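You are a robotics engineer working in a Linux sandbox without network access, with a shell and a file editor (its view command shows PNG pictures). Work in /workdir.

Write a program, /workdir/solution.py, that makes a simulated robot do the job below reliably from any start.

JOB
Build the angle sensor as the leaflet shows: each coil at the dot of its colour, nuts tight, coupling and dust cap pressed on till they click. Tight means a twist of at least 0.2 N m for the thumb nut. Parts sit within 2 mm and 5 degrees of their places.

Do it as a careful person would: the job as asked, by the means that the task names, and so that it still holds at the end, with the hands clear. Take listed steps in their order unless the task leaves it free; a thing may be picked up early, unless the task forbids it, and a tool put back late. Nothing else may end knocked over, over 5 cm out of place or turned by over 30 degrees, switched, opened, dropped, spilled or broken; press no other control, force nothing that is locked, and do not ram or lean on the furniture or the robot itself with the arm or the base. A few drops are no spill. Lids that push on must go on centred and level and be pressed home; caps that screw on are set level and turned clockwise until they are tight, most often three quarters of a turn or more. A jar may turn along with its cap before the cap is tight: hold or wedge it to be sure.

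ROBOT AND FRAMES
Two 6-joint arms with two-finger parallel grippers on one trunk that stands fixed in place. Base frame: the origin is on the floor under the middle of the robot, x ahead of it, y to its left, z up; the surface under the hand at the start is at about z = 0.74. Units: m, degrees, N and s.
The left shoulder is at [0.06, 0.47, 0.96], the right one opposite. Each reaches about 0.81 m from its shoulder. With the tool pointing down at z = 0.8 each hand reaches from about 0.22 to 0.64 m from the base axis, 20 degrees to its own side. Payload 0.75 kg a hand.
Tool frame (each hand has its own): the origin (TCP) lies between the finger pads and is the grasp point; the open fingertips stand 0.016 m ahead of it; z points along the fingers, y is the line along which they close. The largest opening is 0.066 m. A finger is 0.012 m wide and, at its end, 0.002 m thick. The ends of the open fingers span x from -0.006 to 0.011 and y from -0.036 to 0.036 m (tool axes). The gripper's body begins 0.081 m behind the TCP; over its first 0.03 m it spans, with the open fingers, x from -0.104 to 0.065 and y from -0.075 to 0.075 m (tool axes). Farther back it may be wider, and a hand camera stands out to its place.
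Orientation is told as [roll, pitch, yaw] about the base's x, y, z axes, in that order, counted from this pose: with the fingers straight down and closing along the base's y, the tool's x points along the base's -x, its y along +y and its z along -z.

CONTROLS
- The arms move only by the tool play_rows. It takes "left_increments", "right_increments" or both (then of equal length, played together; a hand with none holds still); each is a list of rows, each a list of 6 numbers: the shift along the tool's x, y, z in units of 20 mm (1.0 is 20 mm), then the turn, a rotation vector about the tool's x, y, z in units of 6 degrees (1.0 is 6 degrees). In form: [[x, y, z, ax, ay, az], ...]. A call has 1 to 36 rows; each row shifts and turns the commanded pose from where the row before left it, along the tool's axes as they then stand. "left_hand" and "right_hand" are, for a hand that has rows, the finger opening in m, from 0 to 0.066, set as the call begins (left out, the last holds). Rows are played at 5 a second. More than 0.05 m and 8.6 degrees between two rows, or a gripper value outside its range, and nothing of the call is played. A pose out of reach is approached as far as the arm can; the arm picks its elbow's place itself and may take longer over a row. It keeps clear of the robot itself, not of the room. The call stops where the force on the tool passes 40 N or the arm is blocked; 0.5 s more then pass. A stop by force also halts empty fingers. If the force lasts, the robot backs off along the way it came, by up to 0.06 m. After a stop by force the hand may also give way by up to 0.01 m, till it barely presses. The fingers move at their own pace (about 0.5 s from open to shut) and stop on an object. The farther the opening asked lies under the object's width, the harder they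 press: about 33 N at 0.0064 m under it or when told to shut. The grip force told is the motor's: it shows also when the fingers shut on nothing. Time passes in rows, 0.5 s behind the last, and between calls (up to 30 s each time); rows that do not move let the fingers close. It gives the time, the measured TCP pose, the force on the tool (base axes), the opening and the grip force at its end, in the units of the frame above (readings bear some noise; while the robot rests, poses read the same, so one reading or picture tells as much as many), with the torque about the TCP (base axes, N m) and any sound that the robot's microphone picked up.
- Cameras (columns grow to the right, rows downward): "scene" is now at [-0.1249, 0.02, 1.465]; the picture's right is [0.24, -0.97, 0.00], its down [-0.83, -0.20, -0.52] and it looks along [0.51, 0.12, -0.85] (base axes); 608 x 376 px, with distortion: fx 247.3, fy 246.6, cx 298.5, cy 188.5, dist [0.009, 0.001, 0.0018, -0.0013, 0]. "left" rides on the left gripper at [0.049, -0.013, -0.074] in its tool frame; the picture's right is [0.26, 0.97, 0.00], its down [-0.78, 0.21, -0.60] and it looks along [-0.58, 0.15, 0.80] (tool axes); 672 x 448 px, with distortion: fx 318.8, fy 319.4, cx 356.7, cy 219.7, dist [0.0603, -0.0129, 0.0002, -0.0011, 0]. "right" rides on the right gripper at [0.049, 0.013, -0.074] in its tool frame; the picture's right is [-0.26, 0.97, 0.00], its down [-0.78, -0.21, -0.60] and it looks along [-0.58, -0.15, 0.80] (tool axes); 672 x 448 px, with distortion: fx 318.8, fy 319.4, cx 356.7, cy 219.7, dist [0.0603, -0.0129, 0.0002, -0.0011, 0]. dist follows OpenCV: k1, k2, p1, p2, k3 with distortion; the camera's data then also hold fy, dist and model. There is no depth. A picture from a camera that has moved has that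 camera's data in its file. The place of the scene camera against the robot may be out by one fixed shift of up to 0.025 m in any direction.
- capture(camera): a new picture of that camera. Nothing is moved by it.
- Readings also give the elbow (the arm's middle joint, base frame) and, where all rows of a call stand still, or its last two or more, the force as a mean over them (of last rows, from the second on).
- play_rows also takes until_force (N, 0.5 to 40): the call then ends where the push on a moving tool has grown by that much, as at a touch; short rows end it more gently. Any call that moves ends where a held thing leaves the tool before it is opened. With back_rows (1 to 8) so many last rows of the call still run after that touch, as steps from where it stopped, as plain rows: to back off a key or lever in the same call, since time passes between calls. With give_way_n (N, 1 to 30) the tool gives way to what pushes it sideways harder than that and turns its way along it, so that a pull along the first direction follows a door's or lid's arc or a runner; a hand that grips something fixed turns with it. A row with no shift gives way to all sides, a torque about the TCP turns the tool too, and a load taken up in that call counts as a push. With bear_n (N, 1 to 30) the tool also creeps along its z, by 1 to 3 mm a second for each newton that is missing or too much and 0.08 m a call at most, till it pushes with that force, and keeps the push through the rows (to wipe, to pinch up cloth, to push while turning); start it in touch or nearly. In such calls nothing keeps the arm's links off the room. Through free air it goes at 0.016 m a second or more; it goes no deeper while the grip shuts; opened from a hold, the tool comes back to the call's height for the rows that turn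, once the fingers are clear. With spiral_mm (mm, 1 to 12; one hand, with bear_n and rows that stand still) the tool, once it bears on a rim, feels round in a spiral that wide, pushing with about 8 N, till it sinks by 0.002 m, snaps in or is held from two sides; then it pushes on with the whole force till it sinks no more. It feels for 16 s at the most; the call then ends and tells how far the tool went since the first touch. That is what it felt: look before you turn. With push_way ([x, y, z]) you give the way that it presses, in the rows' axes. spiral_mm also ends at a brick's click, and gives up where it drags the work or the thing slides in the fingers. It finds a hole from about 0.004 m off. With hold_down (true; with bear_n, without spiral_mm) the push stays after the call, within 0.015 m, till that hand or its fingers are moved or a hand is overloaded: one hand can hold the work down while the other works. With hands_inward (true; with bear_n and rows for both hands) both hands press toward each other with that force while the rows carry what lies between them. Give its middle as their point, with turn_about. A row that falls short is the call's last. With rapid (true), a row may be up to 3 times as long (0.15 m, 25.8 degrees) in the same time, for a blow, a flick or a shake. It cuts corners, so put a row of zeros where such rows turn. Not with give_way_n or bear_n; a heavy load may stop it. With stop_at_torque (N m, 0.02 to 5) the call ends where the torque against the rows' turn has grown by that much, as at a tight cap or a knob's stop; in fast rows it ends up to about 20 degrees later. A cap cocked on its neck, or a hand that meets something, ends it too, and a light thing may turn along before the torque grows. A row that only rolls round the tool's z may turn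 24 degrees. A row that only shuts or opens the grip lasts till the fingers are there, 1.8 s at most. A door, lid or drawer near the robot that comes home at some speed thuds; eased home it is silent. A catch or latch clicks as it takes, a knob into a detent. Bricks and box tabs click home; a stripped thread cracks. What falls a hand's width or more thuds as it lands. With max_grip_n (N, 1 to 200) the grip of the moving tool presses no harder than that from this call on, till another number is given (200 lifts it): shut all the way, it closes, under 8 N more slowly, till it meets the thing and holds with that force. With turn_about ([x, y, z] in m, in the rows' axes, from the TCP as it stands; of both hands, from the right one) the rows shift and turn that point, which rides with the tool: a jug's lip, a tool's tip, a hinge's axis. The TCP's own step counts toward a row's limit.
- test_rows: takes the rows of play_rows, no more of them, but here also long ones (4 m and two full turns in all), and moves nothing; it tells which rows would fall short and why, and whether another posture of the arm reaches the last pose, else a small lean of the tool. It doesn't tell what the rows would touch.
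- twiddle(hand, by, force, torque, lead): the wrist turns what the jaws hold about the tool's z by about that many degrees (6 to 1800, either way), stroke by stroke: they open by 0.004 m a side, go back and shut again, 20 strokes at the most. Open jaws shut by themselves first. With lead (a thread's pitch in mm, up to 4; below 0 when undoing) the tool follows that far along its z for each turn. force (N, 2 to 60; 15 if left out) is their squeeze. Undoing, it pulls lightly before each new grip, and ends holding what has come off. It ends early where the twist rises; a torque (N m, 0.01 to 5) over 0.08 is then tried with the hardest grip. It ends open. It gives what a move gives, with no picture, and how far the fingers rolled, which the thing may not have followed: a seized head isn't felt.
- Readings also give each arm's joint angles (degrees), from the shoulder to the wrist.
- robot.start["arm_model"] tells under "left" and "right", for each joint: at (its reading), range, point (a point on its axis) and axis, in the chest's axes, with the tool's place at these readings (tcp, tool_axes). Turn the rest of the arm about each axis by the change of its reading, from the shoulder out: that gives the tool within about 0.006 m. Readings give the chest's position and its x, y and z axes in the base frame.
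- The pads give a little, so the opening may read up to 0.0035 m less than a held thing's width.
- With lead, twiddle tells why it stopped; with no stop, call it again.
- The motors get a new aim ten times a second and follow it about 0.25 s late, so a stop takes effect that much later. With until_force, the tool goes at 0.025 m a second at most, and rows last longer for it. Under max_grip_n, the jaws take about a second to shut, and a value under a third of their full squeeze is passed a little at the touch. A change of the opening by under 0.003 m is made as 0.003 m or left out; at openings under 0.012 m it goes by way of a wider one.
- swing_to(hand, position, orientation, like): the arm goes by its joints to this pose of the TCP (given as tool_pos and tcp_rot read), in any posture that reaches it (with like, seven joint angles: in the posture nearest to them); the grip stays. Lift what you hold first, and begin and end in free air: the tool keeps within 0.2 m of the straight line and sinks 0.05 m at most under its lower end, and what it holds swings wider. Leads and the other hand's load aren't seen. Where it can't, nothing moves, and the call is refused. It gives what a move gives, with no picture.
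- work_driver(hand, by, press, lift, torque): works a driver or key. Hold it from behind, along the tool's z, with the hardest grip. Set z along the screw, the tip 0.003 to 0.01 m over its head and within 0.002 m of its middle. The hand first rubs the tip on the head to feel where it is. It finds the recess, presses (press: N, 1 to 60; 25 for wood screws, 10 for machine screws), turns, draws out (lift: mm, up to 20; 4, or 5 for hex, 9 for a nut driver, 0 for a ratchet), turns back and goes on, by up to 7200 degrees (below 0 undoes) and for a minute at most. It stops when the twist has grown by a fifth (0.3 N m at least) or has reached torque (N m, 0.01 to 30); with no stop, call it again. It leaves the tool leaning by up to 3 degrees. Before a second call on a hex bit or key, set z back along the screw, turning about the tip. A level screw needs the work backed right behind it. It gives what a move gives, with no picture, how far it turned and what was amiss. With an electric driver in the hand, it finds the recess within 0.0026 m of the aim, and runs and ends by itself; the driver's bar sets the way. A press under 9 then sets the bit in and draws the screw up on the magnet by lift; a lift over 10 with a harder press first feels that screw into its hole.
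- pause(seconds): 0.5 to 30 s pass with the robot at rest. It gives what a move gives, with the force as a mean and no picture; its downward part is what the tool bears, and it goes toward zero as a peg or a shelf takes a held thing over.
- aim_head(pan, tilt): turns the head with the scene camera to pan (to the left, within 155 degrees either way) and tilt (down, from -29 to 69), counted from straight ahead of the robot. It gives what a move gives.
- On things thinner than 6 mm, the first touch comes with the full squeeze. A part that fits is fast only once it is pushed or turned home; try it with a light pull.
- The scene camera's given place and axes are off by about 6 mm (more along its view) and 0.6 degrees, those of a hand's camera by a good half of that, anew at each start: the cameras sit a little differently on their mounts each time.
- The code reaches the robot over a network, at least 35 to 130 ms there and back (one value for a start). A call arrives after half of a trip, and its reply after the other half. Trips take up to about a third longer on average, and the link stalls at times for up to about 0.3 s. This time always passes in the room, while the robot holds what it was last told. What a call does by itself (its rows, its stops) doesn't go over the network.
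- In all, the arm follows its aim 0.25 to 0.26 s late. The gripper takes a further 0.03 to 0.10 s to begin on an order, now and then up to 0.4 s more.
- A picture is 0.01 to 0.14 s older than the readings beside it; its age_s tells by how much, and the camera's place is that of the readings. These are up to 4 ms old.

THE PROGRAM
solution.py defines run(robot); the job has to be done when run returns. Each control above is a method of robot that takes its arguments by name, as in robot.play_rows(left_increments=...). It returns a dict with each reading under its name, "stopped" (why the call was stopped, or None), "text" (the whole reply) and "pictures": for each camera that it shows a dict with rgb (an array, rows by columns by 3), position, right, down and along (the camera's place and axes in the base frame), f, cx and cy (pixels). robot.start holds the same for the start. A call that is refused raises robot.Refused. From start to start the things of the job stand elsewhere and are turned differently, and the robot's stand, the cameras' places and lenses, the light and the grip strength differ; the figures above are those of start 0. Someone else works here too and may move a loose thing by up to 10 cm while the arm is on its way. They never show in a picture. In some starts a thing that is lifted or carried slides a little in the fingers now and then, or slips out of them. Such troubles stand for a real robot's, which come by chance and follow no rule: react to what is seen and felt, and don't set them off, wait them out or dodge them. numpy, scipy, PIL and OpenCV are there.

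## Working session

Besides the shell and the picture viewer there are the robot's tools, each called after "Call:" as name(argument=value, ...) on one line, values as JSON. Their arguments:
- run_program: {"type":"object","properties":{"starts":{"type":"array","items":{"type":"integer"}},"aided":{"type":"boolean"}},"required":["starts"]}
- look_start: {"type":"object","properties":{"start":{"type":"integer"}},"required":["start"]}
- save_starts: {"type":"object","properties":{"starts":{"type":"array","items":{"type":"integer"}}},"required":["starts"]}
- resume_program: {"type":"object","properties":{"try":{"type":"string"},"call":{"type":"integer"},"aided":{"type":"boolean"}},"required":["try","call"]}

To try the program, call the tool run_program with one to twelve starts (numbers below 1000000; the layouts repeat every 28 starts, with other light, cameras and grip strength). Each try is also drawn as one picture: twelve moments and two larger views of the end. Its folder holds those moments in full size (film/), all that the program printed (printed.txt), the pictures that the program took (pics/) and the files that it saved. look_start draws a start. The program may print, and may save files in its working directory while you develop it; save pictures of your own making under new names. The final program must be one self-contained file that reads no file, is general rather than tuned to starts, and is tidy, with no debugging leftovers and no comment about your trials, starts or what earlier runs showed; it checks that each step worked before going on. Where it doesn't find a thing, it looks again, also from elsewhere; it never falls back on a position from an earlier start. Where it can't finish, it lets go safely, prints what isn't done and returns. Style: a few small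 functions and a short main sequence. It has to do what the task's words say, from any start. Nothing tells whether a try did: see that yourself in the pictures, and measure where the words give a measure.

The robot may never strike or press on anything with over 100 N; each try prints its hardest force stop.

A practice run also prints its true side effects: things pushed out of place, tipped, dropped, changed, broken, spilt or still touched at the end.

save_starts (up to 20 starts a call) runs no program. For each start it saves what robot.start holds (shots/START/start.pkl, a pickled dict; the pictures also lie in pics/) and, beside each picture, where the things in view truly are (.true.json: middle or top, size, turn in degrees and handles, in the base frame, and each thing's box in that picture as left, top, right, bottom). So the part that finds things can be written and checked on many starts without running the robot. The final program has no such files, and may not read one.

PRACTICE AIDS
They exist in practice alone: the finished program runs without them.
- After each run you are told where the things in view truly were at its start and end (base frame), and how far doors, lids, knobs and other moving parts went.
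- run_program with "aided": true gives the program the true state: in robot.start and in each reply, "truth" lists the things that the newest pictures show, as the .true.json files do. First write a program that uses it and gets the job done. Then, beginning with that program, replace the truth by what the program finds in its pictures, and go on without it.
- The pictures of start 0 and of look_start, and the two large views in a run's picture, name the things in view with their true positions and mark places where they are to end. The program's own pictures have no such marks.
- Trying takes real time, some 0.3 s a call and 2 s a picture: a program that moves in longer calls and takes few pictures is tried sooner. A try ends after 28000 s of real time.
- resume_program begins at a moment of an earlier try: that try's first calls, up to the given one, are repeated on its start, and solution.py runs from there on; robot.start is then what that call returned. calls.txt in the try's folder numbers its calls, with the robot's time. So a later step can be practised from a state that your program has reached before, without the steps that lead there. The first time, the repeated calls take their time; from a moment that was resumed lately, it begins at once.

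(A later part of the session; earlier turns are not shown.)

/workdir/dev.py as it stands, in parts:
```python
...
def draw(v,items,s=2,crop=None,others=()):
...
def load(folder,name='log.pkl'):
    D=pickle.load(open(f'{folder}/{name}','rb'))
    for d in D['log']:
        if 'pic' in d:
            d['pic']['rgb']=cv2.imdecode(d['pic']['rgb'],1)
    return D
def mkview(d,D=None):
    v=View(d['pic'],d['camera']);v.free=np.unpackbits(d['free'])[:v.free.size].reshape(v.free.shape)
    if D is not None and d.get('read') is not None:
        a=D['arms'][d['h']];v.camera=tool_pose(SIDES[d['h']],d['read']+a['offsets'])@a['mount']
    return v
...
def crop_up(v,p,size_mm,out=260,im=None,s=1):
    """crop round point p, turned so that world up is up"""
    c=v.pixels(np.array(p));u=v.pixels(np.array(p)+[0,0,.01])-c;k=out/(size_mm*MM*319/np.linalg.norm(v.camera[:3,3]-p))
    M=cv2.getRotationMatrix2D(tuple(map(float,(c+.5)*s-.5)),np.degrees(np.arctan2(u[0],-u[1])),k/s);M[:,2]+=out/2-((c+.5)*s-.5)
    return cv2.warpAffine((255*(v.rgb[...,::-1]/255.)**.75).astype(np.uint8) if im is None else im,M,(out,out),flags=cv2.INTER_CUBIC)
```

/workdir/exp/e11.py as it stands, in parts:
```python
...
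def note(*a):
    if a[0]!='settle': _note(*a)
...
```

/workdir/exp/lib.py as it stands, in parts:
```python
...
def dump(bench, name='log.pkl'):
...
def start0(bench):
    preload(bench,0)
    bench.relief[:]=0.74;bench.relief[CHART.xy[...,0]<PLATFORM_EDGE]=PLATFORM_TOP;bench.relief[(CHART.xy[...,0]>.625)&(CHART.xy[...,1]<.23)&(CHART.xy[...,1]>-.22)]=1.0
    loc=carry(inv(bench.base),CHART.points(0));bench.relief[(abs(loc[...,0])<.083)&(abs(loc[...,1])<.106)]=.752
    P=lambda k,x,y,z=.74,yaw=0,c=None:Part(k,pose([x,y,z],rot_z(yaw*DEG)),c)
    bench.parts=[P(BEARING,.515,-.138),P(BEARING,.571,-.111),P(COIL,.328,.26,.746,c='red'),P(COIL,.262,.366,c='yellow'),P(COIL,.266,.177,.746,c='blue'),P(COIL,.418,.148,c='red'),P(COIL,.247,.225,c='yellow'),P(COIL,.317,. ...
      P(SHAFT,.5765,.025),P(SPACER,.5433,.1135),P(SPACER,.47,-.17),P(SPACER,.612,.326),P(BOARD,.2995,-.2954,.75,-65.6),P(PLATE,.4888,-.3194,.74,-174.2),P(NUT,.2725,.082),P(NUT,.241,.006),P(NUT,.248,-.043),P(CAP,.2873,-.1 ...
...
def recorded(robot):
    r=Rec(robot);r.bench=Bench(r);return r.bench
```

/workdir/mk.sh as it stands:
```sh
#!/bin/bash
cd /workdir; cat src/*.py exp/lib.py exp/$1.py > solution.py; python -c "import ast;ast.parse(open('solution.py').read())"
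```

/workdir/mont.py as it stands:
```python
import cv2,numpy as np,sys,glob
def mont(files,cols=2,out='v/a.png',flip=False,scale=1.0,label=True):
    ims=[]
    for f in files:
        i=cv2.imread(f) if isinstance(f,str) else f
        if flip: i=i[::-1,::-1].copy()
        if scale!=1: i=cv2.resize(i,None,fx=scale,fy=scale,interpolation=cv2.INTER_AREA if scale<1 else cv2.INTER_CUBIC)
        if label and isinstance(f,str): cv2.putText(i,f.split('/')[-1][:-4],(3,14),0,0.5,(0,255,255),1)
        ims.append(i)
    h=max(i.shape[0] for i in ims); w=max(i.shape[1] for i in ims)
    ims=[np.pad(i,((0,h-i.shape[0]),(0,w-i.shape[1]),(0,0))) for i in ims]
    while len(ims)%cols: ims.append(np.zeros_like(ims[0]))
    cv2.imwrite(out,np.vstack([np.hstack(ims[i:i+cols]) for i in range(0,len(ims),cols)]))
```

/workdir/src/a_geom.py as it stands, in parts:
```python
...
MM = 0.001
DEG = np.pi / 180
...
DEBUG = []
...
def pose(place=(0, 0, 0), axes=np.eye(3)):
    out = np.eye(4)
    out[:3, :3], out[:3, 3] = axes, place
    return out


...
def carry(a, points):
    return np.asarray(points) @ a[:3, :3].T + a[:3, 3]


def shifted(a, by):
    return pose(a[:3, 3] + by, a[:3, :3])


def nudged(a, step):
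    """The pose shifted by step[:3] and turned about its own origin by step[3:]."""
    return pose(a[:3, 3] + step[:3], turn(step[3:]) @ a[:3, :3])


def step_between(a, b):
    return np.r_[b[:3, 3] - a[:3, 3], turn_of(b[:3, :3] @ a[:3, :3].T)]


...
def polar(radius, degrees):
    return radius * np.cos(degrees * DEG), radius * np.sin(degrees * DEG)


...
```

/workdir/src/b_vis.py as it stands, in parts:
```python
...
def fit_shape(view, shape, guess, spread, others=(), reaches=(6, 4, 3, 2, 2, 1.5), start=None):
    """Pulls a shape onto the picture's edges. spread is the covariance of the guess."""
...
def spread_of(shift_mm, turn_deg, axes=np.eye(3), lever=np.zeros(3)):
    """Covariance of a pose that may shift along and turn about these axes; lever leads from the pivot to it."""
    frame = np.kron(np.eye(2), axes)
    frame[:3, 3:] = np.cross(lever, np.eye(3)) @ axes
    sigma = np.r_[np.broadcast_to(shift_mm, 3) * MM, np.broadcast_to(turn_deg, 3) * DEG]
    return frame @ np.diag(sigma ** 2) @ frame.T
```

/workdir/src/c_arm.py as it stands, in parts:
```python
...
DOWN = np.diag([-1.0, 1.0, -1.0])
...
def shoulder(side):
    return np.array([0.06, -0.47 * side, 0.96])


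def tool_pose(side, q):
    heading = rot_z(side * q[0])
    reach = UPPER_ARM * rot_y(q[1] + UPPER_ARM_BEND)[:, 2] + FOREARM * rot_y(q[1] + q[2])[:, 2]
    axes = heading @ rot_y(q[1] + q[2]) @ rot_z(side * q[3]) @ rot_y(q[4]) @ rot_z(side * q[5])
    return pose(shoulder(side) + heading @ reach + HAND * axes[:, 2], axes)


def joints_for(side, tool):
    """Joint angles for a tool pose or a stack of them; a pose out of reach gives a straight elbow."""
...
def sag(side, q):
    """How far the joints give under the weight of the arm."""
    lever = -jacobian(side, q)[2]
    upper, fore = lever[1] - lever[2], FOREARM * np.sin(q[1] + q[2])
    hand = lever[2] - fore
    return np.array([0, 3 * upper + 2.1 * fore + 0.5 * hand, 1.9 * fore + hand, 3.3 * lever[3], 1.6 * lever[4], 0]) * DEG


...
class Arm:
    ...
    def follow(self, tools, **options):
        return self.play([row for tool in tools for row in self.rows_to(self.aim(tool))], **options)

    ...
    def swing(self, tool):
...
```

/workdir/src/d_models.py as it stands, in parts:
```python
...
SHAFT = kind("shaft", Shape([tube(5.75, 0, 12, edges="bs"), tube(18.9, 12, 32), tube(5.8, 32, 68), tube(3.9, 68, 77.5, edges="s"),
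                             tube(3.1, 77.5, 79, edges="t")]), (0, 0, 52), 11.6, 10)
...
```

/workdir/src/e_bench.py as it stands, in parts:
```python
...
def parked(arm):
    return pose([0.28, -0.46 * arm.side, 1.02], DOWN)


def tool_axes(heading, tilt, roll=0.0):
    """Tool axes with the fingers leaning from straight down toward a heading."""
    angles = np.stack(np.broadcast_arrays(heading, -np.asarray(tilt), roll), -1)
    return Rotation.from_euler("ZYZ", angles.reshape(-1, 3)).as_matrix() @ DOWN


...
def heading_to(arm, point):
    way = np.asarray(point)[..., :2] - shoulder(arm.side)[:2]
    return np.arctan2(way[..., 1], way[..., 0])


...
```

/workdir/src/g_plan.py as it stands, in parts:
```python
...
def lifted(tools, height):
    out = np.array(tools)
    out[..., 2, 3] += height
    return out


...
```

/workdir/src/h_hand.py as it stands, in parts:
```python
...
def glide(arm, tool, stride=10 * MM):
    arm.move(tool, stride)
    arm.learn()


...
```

Call:
resume_program(try="013_start0", call=19)

```text
start 0: the program ran to its end; ended at 365 s after 286 calls; force stops 0; side effects: none; picture: runs/016_start0/film.png
truly, at the start (base frame, m): coil middle [0.328, 0.26, 0.759], turned 67.0 degrees; coil middle [0.262, 0.366, 0.753], turned -124.0 degrees; coil middle [0.266, 0.177, 0.759], turned -90.0 degrees; coil middle [0.418, 0.148, 0.753], turned 80.0 degrees; coil middle [0.247, 0.225, 0.753], turned 107.0 degrees; coil middle [0.317, 0.411, 0.753], turned -1.0 degrees; ball bearing middle [0.517, -0.137, 0.745], turned -89.0 degrees; ball bearing middle [0.573, -0.11, 0.745], turned 113.0 degrees; magnet shaft middle [0.578, 0.025, 0.779], turned -77.0 degrees; spacer middle [0.544, 0.114, 0.759], turned -112.0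 degrees; spacer middle [0.472, -0.169, 0.759], turned 136.0 degrees; spacer middle [0.612, 0.326, 0.759], turned 155.0 degrees; round circuit board middle [0.302, -0.296, 0.763], turned -155.0 degrees; end plate middle [0.491, -0.318, 0.751], turned 96.0 degrees; thumb nut middle [0.273, 0.082, 0.747], turned -62.0 degrees; thumb nut middle [0.241, 0.006, 0.747], turned -85.0 degrees
truly, at the end (base frame, m): coil middle [0.328, 0.26, 0.759], turned 67.0 degrees; coil middle [0.262, 0.366, 0.753], turned -124.0 degrees; coil middle [0.266, 0.177, 0.759], turned -90.0 degrees; coil middle [0.418, 0.148, 0.753], turned 80.0 degrees; coil middle [0.247, 0.225, 0.753], turned 107.0 degrees; coil middle [0.317, 0.411, 0.753], turned -1.0 degrees; ball bearing middle [0.42, 0.0, 0.769], turned -82.0 degrees; ball bearing middle [0.573, -0.11, 0.745], turned 113.0 degrees; magnet shaft middle [0.417, -0.003, 0.804], turned -133.0 degrees; spacer middle [0.48, 0.0, 0.779], turned -128.0 degrees; spacer middle [0.39, 0.051, 0.779], turned 163.0 degrees; spacer middle [0.39, -0.053, 0.779], turned 109.0 degrees; round circuit board middle [0.302, -0.296, 0.763], turned -155.0 degrees; end plate middle [0.491, -0.318, 0.751], turned 96.0 degrees; thumb nut middle [0.273, 0.082, 0.747], turned -62.0 degrees; thumb nut middle [0.241, 0.006, 0.747], turned -85.0 degrees
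0.98, -2.76, 0.01] 163.5
CK 140 None
take spacer left 0.31 18.0
loose 0.95 99 [0.04, 0.08, -0.41, -0.2, -0.41, 0.07]
gripped 12.3 17.8
held 0.87 61 [-0.76, -1.58, 0.87, -0.14, 0.2, 0.11]
held 0.85 61 [0.1, -0.1, -0.66, -0.1, -0.69, 0.05]
sensor 0.74 276 [-0.0, 0.94, -0.51, 0.05, -0.06, 0.02]
> [-0.5, -0.6] [0.3, -0.3] [-1.8] [0.0, -3.0, 2.0] 
> [-1.7, 0.8] [0.0, 0.3] [-0.6] [-7.0, 7.0, 2.0] 
> [-1.6, -0.6] [-0.6, -0.4] [-2.3] [4.0, -3.0, 2.0] IN
down [[-0.12, 0.25, 1.09]] [1.0, -0.8, 2.7]
PLACED 0.93 [0.46, 0.03, -0.87, 0.02, -0.42, -0.0] 205.3
CK 175 None
take spacer right 0.15 12.0
loose 0.97 99 [-0.01, 0.53, -0.13, 0.06, -0.61, -0.02]
gripped 12.5 18.0
held 0.86 62 [-0.95, 0.11, -0.18, 0.96, 0.01, -0.36]
held 0.64 63 [0.4, -0.01, 0.5, -0.12, 1.09, 0.05]
sensor 0.53 671 [-0.4, 0.23, -0.18, -0.14, -0.14, -0.02]
> [-0.2, 1.4] [0.6, 2.3] [0.1] [4.0, 5.0, 4.0] 
> [-2.1, 0.8] [-0.5, 2.6] [0.3] [1.0, 0.0, 3.0] 
> [-0.1, -0.6] [0.1, 0.7] [-2.5] [7.0, 12.0, 0.0] IN
> [-0.3, -0.2] [-0.1, -0.2] [-2.5] [1.0, 2.0, 1.0] IN
held 0.65 63 [-1.28, 0.16, 0.5, -0.42, -1.85, 0.14]
sensor 0.52 691 [-0.6, -0.08, 0.22, -0.1, -0.08, 0.0]
> [-0.1, -0.7] [1.6, 0.7] [0.2] [6.0, 11.0, 0.0] 
> [1.4, 0.3] [1.0, 1.3] [-4.3] [9.0, 12.0, -1.0] IN
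> [-2.5, -1.2] [1.7, 4.0] [-0.3] [5.0, 8.0, 5.0] 
> [0.1, 0.8] [-0.5, 0.5] [-0.5] [-3.0, -5.0, 4.0] 
held 0.6 63 [-0.08, 0.07, 0.19, -0.25, -0.0, 0.09]
sensor 0.51 735 [-0.46, -0.01, 0.19, -0.05, -0.02, 0.03]
> [-1.6, -0.0] [-1.1, -0.4] [-0.6] [-1.0, -1.0, 2.0] 
> [0.0, -0.6] [-1.0, 0.8] [-0.8] [-2.0, -3.0, 2.0] 
> [2.3, -0.4] [1.2, 0.1] [-0.9] [6.0, 9.0, 10.0] 
> [-0.7, 1.1] [-0.2, 2.6] [0.1] [0.0, 1.0, 3.0] 
held 0.66 63 [0.08, 0.05, -0.14, -0.05, 0.14, 0.02]
sensor 0.53 701 [-0.51, -0.14, 0.12, -0.16, -0.06, -0.05]
> [0.5, -0.7] [2.7, 1.7] [-0.6] [5.0, 9.0, 8.0] 
> [0.1, 0.0] [-0.6, 0.4] [-0.5] [-5.0, -7.0, 2.0] 
> [-0.2, 0.2] [0.2, 1.8] [-1.2] [3.0, 4.0, 5.0] 
> [-1.2, -0.5] [0.3, 0.6] [-7.3] [5.0, 8.0, 2.0] IN
down [[0.81, 0.94, 1.69]] [1.7, 2.7, 3.2]
PLACED 0.73 [0.49, 0.2, -0.91, 0.24, 0.08, -0.0] 323.2
CK 278 None
take spacer left 0.15 12.0
loose 0.94 99 [-0.39, -1.29, -0.13, 0.02, -0.56, 0.09]
gripped 12.8 19.6
held 0.76 64 [0.05, -0.55, 0.52, 0.14, -0.22, -0.07]
held 0.69 63 [0.1, -0.04, -0.44, 0.07, -0.15, -0.03]
sensor 0.51 639 [-0.47, 0.62, -0.91, 0.15, -0.05, 0.15]
> [1.0, -0.3] [-0.3, -0.5] [-4.0] [3.0, -4.0, 2.0] IN
down [[-0.22, -0.31, 0.39]] [-3.0, 5.9, 4.2]
PLACED 0.61 [0.84, -0.89, 1.0, -0.29, -0.68, -0.0] 365.1
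CK 305 None
```

```bash
cd /workdir; sed -n 1,40p runs/016_start0/printed.txt; cat > t26.py <<'EOF'
exec(open('dev.py').read())
D=load('runs/016_start0');ims=[]
for d in D['log']:
    if d['tag']=='placed':
        v=mkview(d);ims.append(crop_up(v,D['base'][:3,3]+[0,0,.03],170,420))
cv2.imwrite('v/a.png',np.hstack([ims[0],ims[2],ims[3]]))
EOF
python t26.py
```

```text
take shaft left 0.98 33.0
loose 0.68 163 [-0.22, -0.35, -0.12, -0.0, -0.18, -0.2]
gripped 11.0 16.1
held 0.75 168 [0.26, 0.12, 0.34, -0.02, 0.51, 0.01]
held 0.64 166 [-0.12, 0.0, -0.26, -0.01, -0.3, 0.06]
sensor 0.76 390 [0.26, 0.41, -0.4, 0.08, -0.11, 0.03]
> [-1.4, -0.2] [1.9, 0.1] [1.4] [-1.0, 1.0, 1.0] 
> [-0.7, 0.6] [0.6, 1.4] [1.2] [-5.0, 7.0, 4.0] 
> [0.1, -1.3] [-0.5, -1.2] [0.1] [-1.0, 1.0, 1.0] 
> [0.5, -0.2] [-0.7, 0.1] [-2.5] [0.0, 1.0, 1.0] IN
held 0.6 168 [0.09, -0.08, -0.0, 0.05, 0.13, -0.05]
sensor 0.73 420 [0.23, 0.68, -0.08, 0.02, -0.11, -0.02]
> [0.1, -1.0] [-0.2, -1.7] [0.1] [-4.0, 4.0, 2.0] 
> [0.7, 0.1] [2.4, -0.6] [1.0] [-1.0, 2.0, 2.0] 
> [-0.0, 1.6] [-1.0, 0.5] [-0.6] [1.0, -1.0, -0.0] 
> [-0.4, 0.3] [-0.6, -0.1] [-1.0] [0.0, -1.0, 2.0] 
held 0.57 169 [-0.89, 0.11, 0.57, -0.08, -1.07, 0.08]
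sensor 0.71 426 [0.15, 0.9, 0.01, -0.01, -0.09, 0.03]
> [-1.7, -0.5] [-0.3, -2.4] [-0.2] [2.0, -2.0, 4.0] 
> [-0.4, -1.2] [-0.2, -1.4] [0.0] [0.0, -1.0, 2.0] 
> [1.1, 0.0] [-0.6, -2.7] [-1.2] [0.0, 1.0, 3.0] 
> [1.1, 1.4] [0.8, 0.5] [0.8] [-3.0, 4.0, 2.0] 
held 0.61 169 [0.8, 0.21, -0.5, -0.14, 1.0, 0.18]
sensor 0.73 421 [0.03, 0.81, 0.1, -0.01, -0.1, -0.03]
> [0.7, 0.1] [2.8, -1.7] [0.6] [2.0, -1.0, 1.0] 
> [-0.5, -0.5] [3.1, -0.6] [1.2] [-0.0, -0.0, 1.0] 
> [0.0, -0.3] [0.8, 0.0] [1.8] [2.0, -1.0, 1.0] 
> [0.5, -0.4] [0.7, -2.6] [-0.0] [2.0, -1.0, 4.0] 
held 0.6 168 [0.07, -0.12, -0.13, 0.08, 0.06, -0.05]
sensor 0.72 424 [0.19, 0.87, -0.15, 0.0, -0.12, -0.03]
> [0.1, 0.1] [0.9, -0.8] [0.8] [-3.0, 2.0, 0.0] 
> [0.2, 0.4] [1.0, -0.5] [0.9] [-1.0, 0.0, 2.0] 
> [-0.4, 0.6] [1.5, -0.5] [0.9] [-3.0, 5.0, 4.0] 
> [0.2, -0.4] [-0.6, 0.2] [-2.3] [-8.0, 7.0, 0.0] IN
down [[-0.07, -1.93, 5.67]] [-0.9, 0.2, 4.3]
PLACED 0.26 [-1.01, -0.59, 1.56, 0.98, -2.76, 0.01] 163.5
CK 140 None
take spacer left 0.31 18.0
loose 0.95 99 [0.04, 0.08, -0.41, -0.2, -0.41, 0.07]
gripped 12.3 17.8
```

View /workdir/v/a.png

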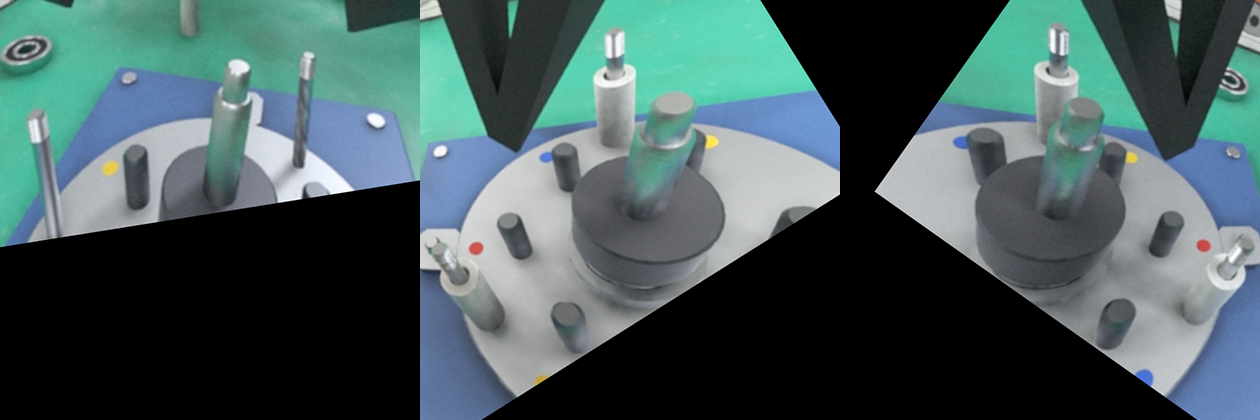

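```bash
cd /workdir && cat > t26.py <<'EOF'
exec(open('dev.py').read())
D=load('runs/016_start0');ims=[];B=D['base']
L=D['log'];i0=[i for i,d in enumerate(L) if d['tag']=='placed'][0]
for d in L[i0:]:
    if d['tag'] in('placed','sensor'):
        v=mkview(d);g=B@pose([0,0,.004]);best=None
        for a in [None]+list(range(0,360,60)):
            s=g if a is None else nudged(g,np.r_[0,0,0,polar(4*DEG,a),0])
            f=fit_shape(v,SHAFT.shape,g,spread_of([.7,.7,1],[5,5,.1]),start=s)
            if best is None or f.score>best.score: best=f
        print(d['tag'],round(best.score,2),best.count,step_between(g,best.pose)/[MM,MM,MM,DEG,DEG,DEG])
        if d['tag']=='placed': ims.append(draw(v,[(SHAFT.shape,best.pose)],2,420))
cv2.imwrite('v/a.png',np.hstack([ims[0],ims[2],ims[3]]))
EOF
python t26.py
```

```text
placed 0.59 131 [ 0.58  0.06  0.4   3.05 -5.69 -0.02]
sensor 0.28 23 [ 0.02 -0.05  0.06  2.22  3.46 -0.  ]
placed 0.5 117 [ 0.11 -0.7  -0.53  1.95 -4.81 -0.01]
sensor 0.33 167 [-0.34  0.14  0.37  3.79 -2.75  0.  ]
sensor 0.35 175 [-0.58 -0.24  0.56  3.8  -2.49  0.  ]
sensor 0.38 198 [-0.52 -0.08  0.67  3.81 -2.52  0.  ]
sensor 0.35 174 [-0.39 -0.26  0.46  3.87 -2.66  0.01]
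placed 0.4 211 [-0.62 -0.03  1.07  4.16 -2.58 -0.  ]
sensor 0.33 169 [-1.21  1.06 -0.7   5.72  0.07  0.01]
placed 0.46 210 [-0.26  0.8   0.86  5.78 -2.54  0.  ]
```

View /workdir/v/a.png

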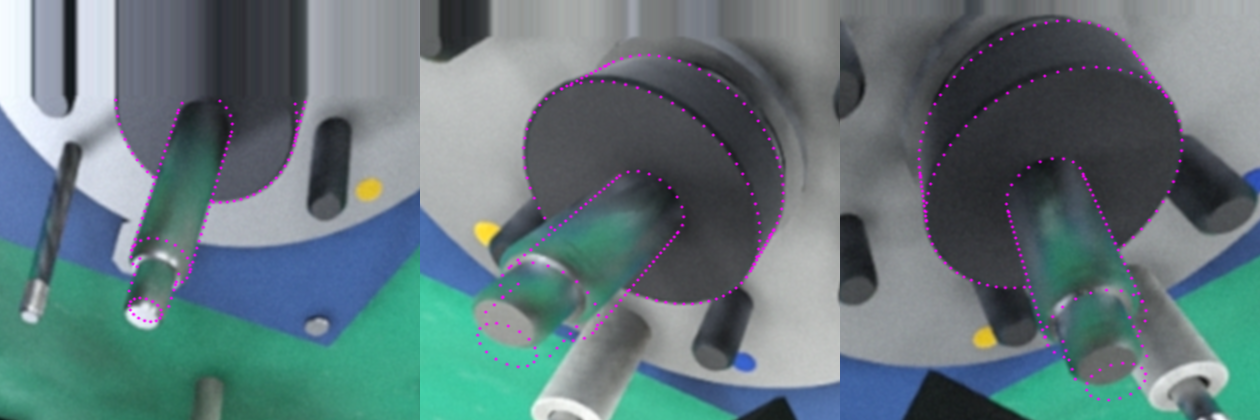

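```bash
cd /workdir && cat > exp/e12.py <<'EOF'
def run(robot):
    bench=recorded(robot);start0(bench)
    try:
        for a in bench.arms: a.swing(parked(a))
        rng=np.random.default_rng(0)
        for arm,tilt in ((bench.arms[0],30),(bench.arms[1],12)):
            p=np.array([.42,0,.86]);ax=tool_axes(heading_to(arm,p),tilt*DEG)[0];t=pose(p,ax);tip=[0.01,0,.035]
            arm.swing(lifted(t,.02));glide(arm,t)
            q0=joints_for(arm.side,t);print('q',np.round(q0/DEG))
            for name,pre,rows in (('v10/2',lifted(t,.01),2),('v10/5',lifted(t,.01),5),('v25/3',lifted(t,.025),3),('j/2',tool_pose(arm.side,q0+np.array([.8,-1,-1,1.5,-1.5,1.5])*DEG),2),('j/4',tool_pose(arm.side,q0+np.array([.8,-1,-1,1.5,-1.5,1.5])*DEG),4)):
                E=[];Q=[]
                for k in range(7):
                    off=np.r_[rng.uniform(-1,1,3)*MM*(k>=3),0,0,0]
                    a,b=nudged(pre,off),nudged(t,off);st=step_between(a,b)
                    arm.follow([a]*2);arm.follow([nudged(a,st*(i+1)/rows) for i in range(rows)])
                    E.append((carry(arm.tool,tip)-carry(b,tip))/MM);Q.append((arm.joints-joints_for(arm.side,b))/DEG)
                E=np.array(E);Q=np.array(Q);note(name,'mean',E.mean(0),'sd same',E[:3].std(0),'all',E.std(0),'q',Q.mean(0),Q.std(0))
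            arm.swing(parked(arm))
    finally: dump(bench)
EOF
./mk.sh e12
```

```text
(no output)
```

Call:
run_program(starts=[0])

```text
start 0: the program ran to its end; ended at 169 s after 148 calls; force stops 0; side effects: none; picture: runs/017_start0/film.png
truly, at the start (base frame, m): coil middle [0.328, 0.26, 0.759], turned 67.0 degrees; coil middle [0.262, 0.366, 0.753], turned -124.0 degrees; coil middle [0.266, 0.177, 0.759], turned -90.0 degrees; coil middle [0.418, 0.148, 0.753], turned 80.0 degrees; coil middle [0.247, 0.225, 0.753], turned 107.0 degrees; coil middle [0.317, 0.411, 0.753], turned -1.0 degrees; ball bearing middle [0.517, -0.137, 0.745], turned -89.0 degrees; ball bearing middle [0.573, -0.11, 0.745], turned 113.0 degrees; magnet shaft middle [0.578, 0.025, 0.779], turned -77.0 degrees; spacer middle [0.544, 0.114, 0.759], turned -112.0 degrees; spacer middle [0.472, -0.169, 0.759], turned 136.0 degrees; spacer middle [0.612, 0.326, 0.759], turned 155.0 degrees; round circuit board middle [0.302, -0.296, 0.763], turned -155.0 degrees; end plate middle [0.491, -0.318, 0.751], turned 96.0 degrees; thumb nut middle [0.273, 0.082, 0.747], turned -62.0 degrees; thumb nut middle [0.241, 0.006, 0.747], turned -85.0 degrees
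truly, at the end (base frame, m): coil middle [0.328, 0.26, 0.759], turned 67.0 degrees; coil middle [0.262, 0.366, 0.753], turned -124.0 degrees; coil middle [0.266, 0.177, 0.759], turned -90.0 degrees; coil middle [0.418, 0.148, 0.753], turned 80.0 degrees; coil middle [0.247, 0.225, 0.753], turned 107.0 degrees; coil middle [0.317, 0.411, 0.753], turned -1.0 degrees; ball bearing middle [0.517, -0.137, 0.745], turned -89.0 degrees; ball bearing middle [0.573, -0.11, 0.745], turned 113.0 degrees; magnet shaft middle [0.578, 0.025, 0.779], turned -77.0 degrees; spacer middle [0.544, 0.114, 0.759], turned -112.0 degrees; spacer middle [0.472, -0.169, 0.759], turned 136.0 degrees; spacer middle [0.612, 0.326, 0.759], turned 155.0 degrees; round circuit board middle [0.302, -0.296, 0.763], turned -155.0 degrees; end plate middle [0.491, -0.318, 0.751], turned 96.0 degrees; thumb nut middle [0.273, 0.082, 0.747], turned -62.0 degrees; thumb nut middle [0.241, 0.006, 0.747], turned -85.0 degrees
q [53. 36. 81.  0. 33. -0.]
v10/2 mean [0.95, 1.16, 0.43] sd same [0.55, 0.68, 0.35] all [0.77, 0.63, 0.93] q [-0.15, -0.15, 0.22, -0.01, -0.17, 0.57] [0.11, 0.11, 0.17, 0.34, 0.21, 0.28]
v10/5 mean [1.02, 1.01, 0.42] sd same [0.17, 0.31, 0.49] all [0.88, 0.76, 0.58] q [-0.17, -0.09, 0.11, 0.14, -0.07, 0.11] [0.13, 0.05, 0.17, 0.19, 0.23, 0.28]
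v25/3 mean [1.6, 1.44, 1.01] sd same [0.1, 0.59, 0.13] all [0.67, 0.45, 0.65] q [-0.19, -0.24, 0.31, -0.09, -0.32, 0.53] [0.06, 0.11, 0.17, 0.19, 0.12, 0.21]
j/2 mean [1.8, 1.13, 0.61] sd same [1.09, 0.49, 1.13] all [0.86, 0.84, 0.9] q [-0.21, -0.09, 0.1, -0.0, -0.17, 0.37] [0.11, 0.19, 0.38, 0.25, 0.36, 0.24]
j/4 mean [1.22, 0.52, 0.48] sd same [0.43, 0.56, 0.18] all [0.44, 0.63, 0.58] q [-0.16, -0.04, 0.03, 0.17, -0.11, 0.14] [0.05, 0.05, 0.11, 0.23, 0.18, 0.15]
q [53. 46. 57. -0. 65. -0.]
v10/2 mean [1.54, -1.27, -1.24] sd same [0.45, 0.63, 2.04] all [0.47, 0.95, 1.44] q [-0.26, 0.11, 0.04, 0.17, -0.1, -0.09] [0.09, 0.12, 0.32, 0.11, 0.26, 0.13]
v10/5 mean [1.86, -0.97, -1.69] sd same [0.09, 0.21, 0.51] all [1.05, 0.84, 0.9] q [-0.28, 0.18, -0.01, 0.22, -0.19, -0.27] [0.12, 0.11, 0.32, 0.08, 0.29, 0.13]
v25/3 mean [0.96, -0.28, -1.07] sd same [0.27, 0.07, 0.62] all [0.55, 0.19, 0.88] q [-0.17, 0.08, 0.08, 0.21, -0.23, -0.15] [0.06, 0.06, 0.25, 0.06, 0.26, 0.15]
j/2 mean [1.53, 0.24, -1.26] sd same [0.14, 0.69, 0.57] all [0.16, 0.65, 0.58] q [-0.24, 0.19, -0.09, 0.38, -0.27, -0.02] [0.08, 0.19, 0.27, 0.17, 0.15, 0.18]
j/4 mean [0.27, -0.84, -2.22] sd same [0.99, 1.11, 1.67] all [1.03, 0.87, 1.32] q [-0.16, 0.12, 0.19, 0.25, -0.19, -0.02] [0.11, 0.12, 0.26, 0.18, 0.21, 0.28]
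```

```bash
cd /workdir && cat > exp/e13.py <<'EOF'
def set_joints(arm,goals):
    return arm.follow([tool_pose(arm.side,q) for q in goals])
def landing(arm,q,pts,z):
    """joints and points after the shoulder alone has lowered the points to z"""
    q=q.copy()
    for _ in range(2):
        T=tool_pose(arm.side,q);p=carry(T,pts);lever=np.linalg.norm(p.mean(0)[:2]-shoulder(arm.side)[:2])
        q[1]+=(p[:,2].mean()-z)/lever
    return q,carry(tool_pose(arm.side,q),pts),lever
def trim(arm,t,pts,tol,mode):
    want=carry(t,pts);z=want[:,2].mean();free=[3,4] if len(pts)==1 else [3,4,5]
    for k in range(13):
        q,p,lever=landing(arm,arm.joints,pts,z);miss=(want-p)[:,:2].ravel()
        if abs(np.linalg.norm(miss.reshape(-1,2),axis=1)).max()<tol or k==12: return k,miss
        J=np.array([(landing(arm,q+1e-4*np.eye(6)[j],pts,z)[1]-p)[:,:2].ravel()/1e-4 for j in free]).T
        d=np.linalg.lstsq(J,miss,rcond=None)[0];effect=abs(d)*np.linalg.norm(J,axis=0)/np.sqrt(len(pts))
        step=np.zeros(6);step[free]=d*(effect>min(.6*tol,.99*effect.max()))
        moved=step!=0;before=arm.joints
        # joints that stay keep their command
        g=np.where(moved,before+step,arm.goal)
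        if mode=='direct':
            arm.goal=np.where(moved,before,arm.goal);set_joints(arm,[g])
            arm.bias+=np.where(moved,arm.joints-g,0)*.7
        else:
            set_joints(arm,[g-moved*.9*DEG,g-moved*.45*DEG,g] if mode=='loop3' else [g-moved*.8*DEG,g])
            arm.bias+=np.where(moved,arm.joints-g,0)*.5
        LOG.append((mode,step/DEG,(arm.joints-before)/DEG))
LOG=[]
def run(robot):
    bench=recorded(robot);start0(bench)
    try:
        for a in bench.arms: a.swing(parked(a))
        rng=np.random.default_rng(0)
        for arm,tilt in ((bench.arms[0],30),(bench.arms[1],12)):
            p=np.array([.42,0,.86]);ax=tool_axes(heading_to(arm,p),tilt*DEG)[0];t0=pose(p,ax);pts=np.array([[0.01,0,.035]])
            arm.swing(lifted(t0,.02));glide(arm,t0)
            for mode in ('direct','loop2','loop3'):
                R=[]
                for k in range(8):
                    t=shifted(t0,rng.uniform(-5,5,3)*MM);q=joints_for(arm.side,t)
                    glide(arm,tool_pose(arm.side,q-[0,.6*DEG,0,0,0,0]),4*MM)
                    n,miss=trim(arm,t,pts,.45*MM,mode)
                    before=arm.joints;g=arm.goal.copy();ql=landing(arm,before,pts,carry(t,pts)[0,2])[0]
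                    set_joints(arm,[np.where(np.arange(6)==1,g[1]+(ql[1]-before[1])*f,g) for f in (.33,.66,1)])
                    e=(landing(arm,arm.joints,pts,carry(t,pts)[0,2])[1]-carry(t,pts))[0]/MM;dz=(carry(arm.tool,pts)-carry(t,pts))[0,2]/MM
                    R.append(np.r_[n,np.linalg.norm(miss)/MM,np.linalg.norm(e),dz,(arm.joints-before)/DEG])
                R=np.array(R);note(mode,R[:,0].astype(int),np.round(R[:,1],1),'after',np.round(R[:,2],1),'dz',np.round(R[:,3],1),'sd',R[:,4:].std(0))
            arm.swing(parked(arm))
    finally: DEBUG.append(dict(tag='LOG',LOG=LOG));dump(bench)
EOF
./mk.sh e13
```

```text
(no output)
```

Call:
run_program(starts=[0])

```text
start 0: the program ran to its end; ended at 398 s after 387 calls; force stops 0; side effects: none; picture: runs/018_start0/film.png
truly, at the start (base frame, m): coil middle [0.328, 0.26, 0.759], turned 67.0 degrees; coil middle [0.262, 0.366, 0.753], turned -124.0 degrees; coil middle [0.266, 0.177, 0.759], turned -90.0 degrees; coil middle [0.418, 0.148, 0.753], turned 80.0 degrees; coil middle [0.247, 0.225, 0.753], turned 107.0 degrees; coil middle [0.317, 0.411, 0.753], turned -1.0 degrees; ball bearing middle [0.517, -0.137, 0.745], turned -89.0 degrees; ball bearing middle [0.573, -0.11, 0.745], turned 113.0 degrees; magnet shaft middle [0.578, 0.025, 0.779], turned -77.0 degrees; spacer middle [0.544, 0.114, 0.759], turned -112.0 degrees; spacer middle [0.472, -0.169, 0.759], turned 136.0 degrees; spacer middle [0.612, 0.326, 0.759], turned 155.0 degrees; round circuit board middle [0.302, -0.296, 0.763], turned -155.0 degrees; end plate middle [0.491, -0.318, 0.751], turned 96.0 degrees; thumb nut middle [0.273, 0.082, 0.747], turned -62.0 degrees; thumb nut middle [0.241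, 0.006, 0.747], turned -85.0 degrees
truly, at the end (base frame, m): coil middle [0.328, 0.26, 0.759], turned 67.0 degrees; coil middle [0.262, 0.366, 0.753], turned -124.0 degrees; coil middle [0.266, 0.177, 0.759], turned -90.0 degrees; coil middle [0.418, 0.148, 0.753], turned 80.0 degrees; coil middle [0.247, 0.225, 0.753], turned 107.0 degrees; coil middle [0.317, 0.411, 0.753], turned -1.0 degrees; ball bearing middle [0.517, -0.137, 0.745], turned -89.0 degrees; ball bearing middle [0.573, -0.11, 0.745], turned 113.0 degrees; magnet shaft middle [0.578, 0.025, 0.779], turned -77.0 degrees; spacer middle [0.544, 0.114, 0.759], turned -112.0 degrees; spacer middle [0.472, -0.169, 0.759], turned 136.0 degrees; spacer middle [0.612, 0.326, 0.759], turned 155.0 degrees; round circuit board middle [0.302, -0.296, 0.763], turned -155.0 degrees; end plate middle [0.491, -0.318, 0.751], turned 96.0 degrees; thumb nut middle [0.273, 0.082, 0.747], turned -62.0 degrees; thumb nut middle [0.241, 0.006, 0.747], turned -85.0 degrees
direct [3, 8, 10, 6, 5, 3, 12, 8] [0.2, 0.3, 0.3, 0.4, 0.4, 0.4, 1.4, 0.3] after [0.6, 1.9, 1.9, 1.9, 0.7, 1.6, 0.4, 0.8] dz [0.8, 1.1, 4.0, -0.2, 2.6, 2.2, 0.6, 1.8] sd [0.03, 0.26, 0.09, 0.43, 0.39, 0.18]
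loop2 [4, 2, 1, 4, 6, 3, 4, 9] [0.3, 0.4, 0.3, 0.4, 0.3, 0.2, 0.4, 0.4] after [2.2, 0.8, 1.0, 2.4, 2.1, 1.0, 0.6, 1.2] dz [2.2, -0.8, 1.4, -1.3, 1.6, 1.2, 1.7, 2.7] sd [0.04, 0.11, 0.07, 0.38, 0.18, 0.19]
loop3 [2, 9, 5, 6, 3, 12, 5, 7] [0.4, 0.2, 0.2, 0.4, 0.2, 1.6, 0.4, 0.4] after [0.9, 1.3, 0.7, 0.3, 2.4, 0.3, 0.6, 0.9] dz [0.7, 2.7, 2.5, 1.2, 0.1, 0.2, 0.6, 2.1] sd [0.03, 0.25, 0.15, 0.37, 0.22, 0.24]
direct [6, 6, 5, 0, 12, 1, 11, 1] [0.3, 0.4, 0.3, 0.1, 1.2, 0.3, 0.4, 0.3] after [2.7, 0.9, 0.5, 0.4, 0.6, 2.5, 2.3, 1.0] dz [4.5, 0.4, 1.9, 3.2, -0.5, 0.7, 6.1, 3.4] sd [0.01, 0.32, 0.2, 0.25, 0.32, 0.06]
loop2 [12, 7, 8, 2, 11, 9, 12, 12] [1.8, 0.1, 0.2, 0.2, 0.4, 0.3, 1.3, 1.2] after [1.9, 1.1, 0.9, 1.6, 1.3, 1.4, 1.3, 0.6] dz [-2.0, 3.8, 2.3, 0.1, 1.5, -0.7, -0.6, 3.5] sd [0.03, 0.38, 0.18, 0.11, 0.39, 0.08]
loop3 [1, 12, 3, 1, 6, 4, 2, 2] [0.3, 2.1, 0.3, 0.2, 0.3, 0.2, 0.4, 0.3] after [1.2, 1.6, 2.0, 3.1, 0.8, 0.9, 1.1, 1.0] dz [3.7, 2.8, 0.7, 5.2, 1.3, 1.2, 3.3, 1.5] sd [0.03, 0.29, 0.07, 0.18, 0.33, 0.06]
```

```bash
cd /workdir && cat > t27.py <<'EOF'
exec(open('dev.py').read())
D=pickle.load(open(f'runs/018_start0/log.pkl','rb'));h='left';s=-1
pq=pc=None;np.set_printoptions(precision=2,suppress=True,linewidth=200,sign='+',floatmode='fixed')
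for c in D['calls'][4:48]:
    r=c['reply']
    T=pose(r[h+'_tool_pos'],Rotation.from_euler("xyz", r[h+"_tcp_rot"], degrees=True).as_matrix() @ DOWN)
    q=joints_for(s,T)/DEG;qc=joints_for(s,c['cmd'][h])/DEG
    if pq is not None: print(len(c['args'].get('left_increments',[])),'dc',qc-pc,'dq',q-pq,'e',qc-q+sag(s,q*DEG)/DEG)
    pq,pc=q,qc
EOF
python t27.py
```

```text
1 dc [-0.01 -0.01 +0.02 +0.92 -0.36 -0.06] dq [-0.06 +0.18 -0.37 +0.06 -0.11 +0.08] e [-0.22 +0.70 -0.27 +0.58 -0.24 +0.03]
1 dc [+0.01 -0.01 +0.04 +0.75 +0.46 +0.04] dq [-0.04 +0.05 -0.15 +1.02 +0.20 +0.22] e [-0.16 +0.64 -0.08 +0.31 +0.02 -0.15]
1 dc [+0.00 +0.03 -0.08 -0.12 +0.35 +0.04] dq [+0.02 -0.00 +0.06 -0.03 +0.24 +0.05] e [-0.18 +0.67 -0.22 +0.21 +0.12 -0.16]
3 dc [+0.01 +0.43 +0.11 +0.00 -0.06 -0.00] dq [+0.04 +0.38 +0.04 -0.12 +0.08 +0.22] e [-0.21 +0.73 -0.16 +0.34 -0.02 -0.38]
5 dc [+0.77 -3.83 +2.40 -1.42 -0.09 +0.54] dq [+0.28 -2.37 +1.99 -0.70 -0.32 -0.13] e [+0.28 -0.75 +0.26 -0.38 +0.21 +0.28]
1 dc [-0.00 +0.01 -0.03 +0.33 +0.56 -0.04] dq [+0.00 -0.07 +0.15 -0.11 +0.82 +0.18] e [+0.27 -0.68 +0.08 +0.06 -0.06 +0.06]
1 dc [-0.00 -0.01 +0.03 +0.12 -0.68 -0.04] dq [+0.07 +0.02 -0.10 +0.03 -0.22 +0.12] e [+0.20 -0.71 +0.21 +0.15 -0.51 -0.10]
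1 dc [+0.00 +0.02 -0.06 -0.34 -0.02 +0.05] dq [+0.04 +0.01 -0.01 -0.30 +0.01 +0.02] e [+0.17 -0.69 +0.16 +0.12 -0.54 -0.08]
1 dc [-0.00 -0.02 +0.07 +0.12 -0.22 -0.04] dq [-0.02 -0.01 +0.01 +0.30 -0.50 -0.18] e [+0.19 -0.71 +0.23 -0.07 -0.26 +0.06]
1 dc [+0.02 +0.01 -0.02 -0.14 +0.37 +0.14] dq [+0.01 -0.02 -0.02 -0.19 -0.07 +0.17] e [+0.20 -0.69 +0.23 -0.01 +0.17 +0.03]
1 dc [+0.00 +0.01 -0.01 -0.00 +0.31 -0.06] dq [+0.08 -0.02 +0.06 -0.35 +0.17 +0.28] e [+0.12 -0.66 +0.16 +0.34 +0.31 -0.31]
1 dc [+0.00 +0.00 -0.00 -0.00 +0.06 +0.00] dq [+0.00 +0.00 +0.00 +0.00 +0.00 +0.00] e [+0.12 -0.66 +0.15 +0.33 +0.37 -0.31]
1 dc [+0.00 +0.02 -0.07 -0.00 +0.16 +0.00] dq [+0.00 -0.00 -0.01 -0.00 +0.11 +0.01] e [+0.12 -0.63 +0.10 +0.34 +0.42 -0.31]
3 dc [+0.00 +1.69 +0.05 -0.01 -0.05 +0.07] dq [-0.01 +0.14 +0.16 +0.37 +0.30 -0.14] e [+0.12 +0.91 -0.02 -0.04 +0.07 -0.10]
2 dc [-0.76 +0.35 -1.78 +0.43 +0.05 -1.36] dq [-0.44 +0.40 -1.13 +0.68 +0.13 -1.55] e [-0.20 +0.87 -0.66 -0.30 -0.01 +0.09]
1 dc [+0.01 -0.01 +0.04 -0.96 -0.82 +0.03] dq [-0.00 +0.05 -0.12 -1.48 -0.77 +0.31] e [-0.19 +0.81 -0.51 +0.23 -0.06 -0.19]
1 dc [+0.02 +0.01 -0.02 +0.51 +0.50 +0.07] dq [+0.00 +0.10 -0.35 +0.34 +0.56 +0.22] e [-0.17 +0.71 -0.17 +0.40 -0.12 -0.35]
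1 dc [-0.00 -0.02 +0.05 +0.21 +0.27 +0.00] dq [+0.01 +0.01 +0.02 +0.18 -0.22 +0.03] e [-0.19 +0.69 -0.14 +0.43 +0.37 -0.38]
1 dc [-0.00 +0.01 -0.01 +0.09 +0.31 -0.02] dq [-0.02 +0.00 -0.00 +0.63 +0.51 -0.47] e [-0.16 +0.69 -0.16 -0.11 +0.17 +0.07]
1 dc [+0.00 +0.02 -0.06 -0.00 +0.04 +0.00] dq [+0.00 +0.00 +0.00 +0.00 +0.00 +0.00] e [-0.16 +0.72 -0.22 -0.11 +0.21 +0.07]
1 dc [+0.00 -0.00 +0.00 -0.33 -0.01 +0.03] dq [-0.07 -0.01 +0.02 +0.16 -0.01 -0.28] e [-0.09 +0.73 -0.24 -0.59 +0.21 +0.38]
1 dc [-0.02 +0.00 -0.00 +0.02 +0.00 -0.10] dq [-0.00 +0.01 -0.02 -0.64 +0.29 +0.09] e [-0.11 +0.72 -0.22 +0.07 -0.09 +0.19]
1 dc [+0.02 -0.03 +0.07 +0.32 -0.22 +0.05] dq [+0.01 +0.03 +0.04 -0.28 -0.06 +0.50] e [-0.10 +0.67 -0.19 +0.67 -0.24 -0.26]
1 dc [-0.03 +0.02 -0.05 +0.47 -0.20 -0.06] dq [-0.00 -0.00 -0.01 +0.90 -0.17 -0.24] e [-0.13 +0.69 -0.23 +0.24 -0.27 -0.09]
1 dc [+0.00 -0.00 +0.00 -0.33 -0.07 -0.02] dq [+0.01 +0.02 -0.08 -0.27 +0.05 -0.03] e [-0.13 +0.67 -0.14 +0.18 -0.39 -0.09]
3 dc [+0.02 +0.80 +0.06 -0.04 -0.20 +0.05] dq [-0.01 +0.52 +0.11 +0.03 -0.83 -0.03] e [-0.10 +0.95 -0.19 +0.12 +0.24 -0.01]
2 dc [-0.44 +0.24 -0.39 +0.38 -0.93 -0.27] dq [-0.32 +0.39 -0.10 +0.39 -0.38 -0.01] e [-0.21 +0.80 -0.49 +0.10 -0.31 -0.27]
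1 dc [-0.02 -0.01 +0.04 -0.35 +0.45 -0.08] dq [-0.02 +0.02 -0.04 +0.03 -0.08 -0.22] e [-0.21 +0.77 -0.41 -0.28 +0.22 -0.13]
1 dc [+0.02 -0.03 +0.01 -0.16 +0.38 +0.03] dq [-0.01 -0.01 +0.02 -0.48 +0.47 -0.04] e [-0.18 +0.76 -0.43 +0.04 +0.12 -0.06]
1 dc [-0.00 -0.00 +0.00 +0.34 -0.06 +0.01] dq [+0.04 -0.05 +0.11 -0.13 +0.03 +0.23] e [-0.22 +0.80 -0.54 +0.51 +0.03 -0.27]
1 dc [-0.00 -0.01 +0.02 +0.14 -0.37 +0.01] dq [-0.00 +0.03 -0.08 +0.10 -0.05 +0.00] e [-0.22 +0.77 -0.44 +0.55 -0.29 -0.27]
1 dc [-0.00 +0.02 -0.06 +0.11 +0.04 +0.03] dq [+0.00 +0.00 +0.00 +0.00 +0.00 +0.00] e [-0.22 +0.79 -0.50 +0.66 -0.25 -0.24]
1 dc [-0.00 -0.00 +0.00 +0.12 -0.06 -0.04] dq [+0.02 -0.02 -0.07 -0.01 -0.10 +0.03] e [-0.24 +0.81 -0.43 +0.79 -0.21 -0.31]
3 dc [+0.00 +0.67 +0.00 +0.09 -0.01 +0.04] dq [-0.02 +0.80 -0.16 +0.64 -0.13 +0.04] e [-0.22 +0.69 -0.27 +0.23 -0.09 -0.32]
5 dc [+0.99 -1.67 -2.09 -0.44 +1.83 +0.87] dq [+0.59 -0.05 -2.33 -0.39 +2.18 +0.33] e [+0.18 -0.91 -0.01 +0.18 -0.44 +0.22]
1 dc [+0.01 +0.00 -0.01 -0.54 +0.24 +0.09] dq [+0.04 -0.08 +0.03 -0.03 -0.06 +0.06] e [+0.14 -0.83 -0.06 -0.33 -0.15 +0.25]
1 dc [-0.02 +0.00 -0.01 -0.41 +0.18 -0.04] dq [-0.02 -0.01 -0.05 -0.59 +0.14 +0.21] e [+0.15 -0.82 -0.02 -0.14 -0.11 +0.01]
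1 dc [-0.00 -0.02 +0.06 -0.00 +0.08 -0.06] dq [+0.00 +0.00 +0.00 +0.00 +0.00 +0.00] e [+0.15 -0.84 +0.04 -0.14 -0.03 -0.05]
1 dc [+0.02 +0.00 -0.00 -0.03 +0.12 +0.04] dq [-0.01 -0.06 +0.06 -0.16 -0.11 -0.05] e [+0.18 -0.78 -0.03 -0.01 +0.21 +0.04]
1 dc [-0.03 +0.00 -0.01 +0.34 +0.13 -0.06] dq [+0.01 +0.02 -0.05 +0.07 +0.23 +0.04] e [+0.14 -0.80 +0.01 +0.26 +0.10 -0.06]
3 dc [+0.04 +1.79 +0.00 +0.02 +0.01 +0.13] dq [+0.06 +0.22 -0.01 +0.11 +0.19 +0.30] e [+0.12 +0.76 +0.02 +0.17 -0.08 -0.23]
3 dc [+0.03 -3.92 +4.83 +0.02 -2.65 +0.25] dq [-0.02 -2.25 +4.14 +0.12 -2.29 -0.03] e [+0.17 -0.94 +0.70 +0.06 -0.44 +0.05]
1 dc [+0.00 +0.02 -0.04 +0.01 -0.39 -0.01] dq [-0.02 -0.11 +0.21 +0.21 -0.80 -0.02] e [+0.19 -0.82 +0.46 -0.14 -0.03 +0.07]
```

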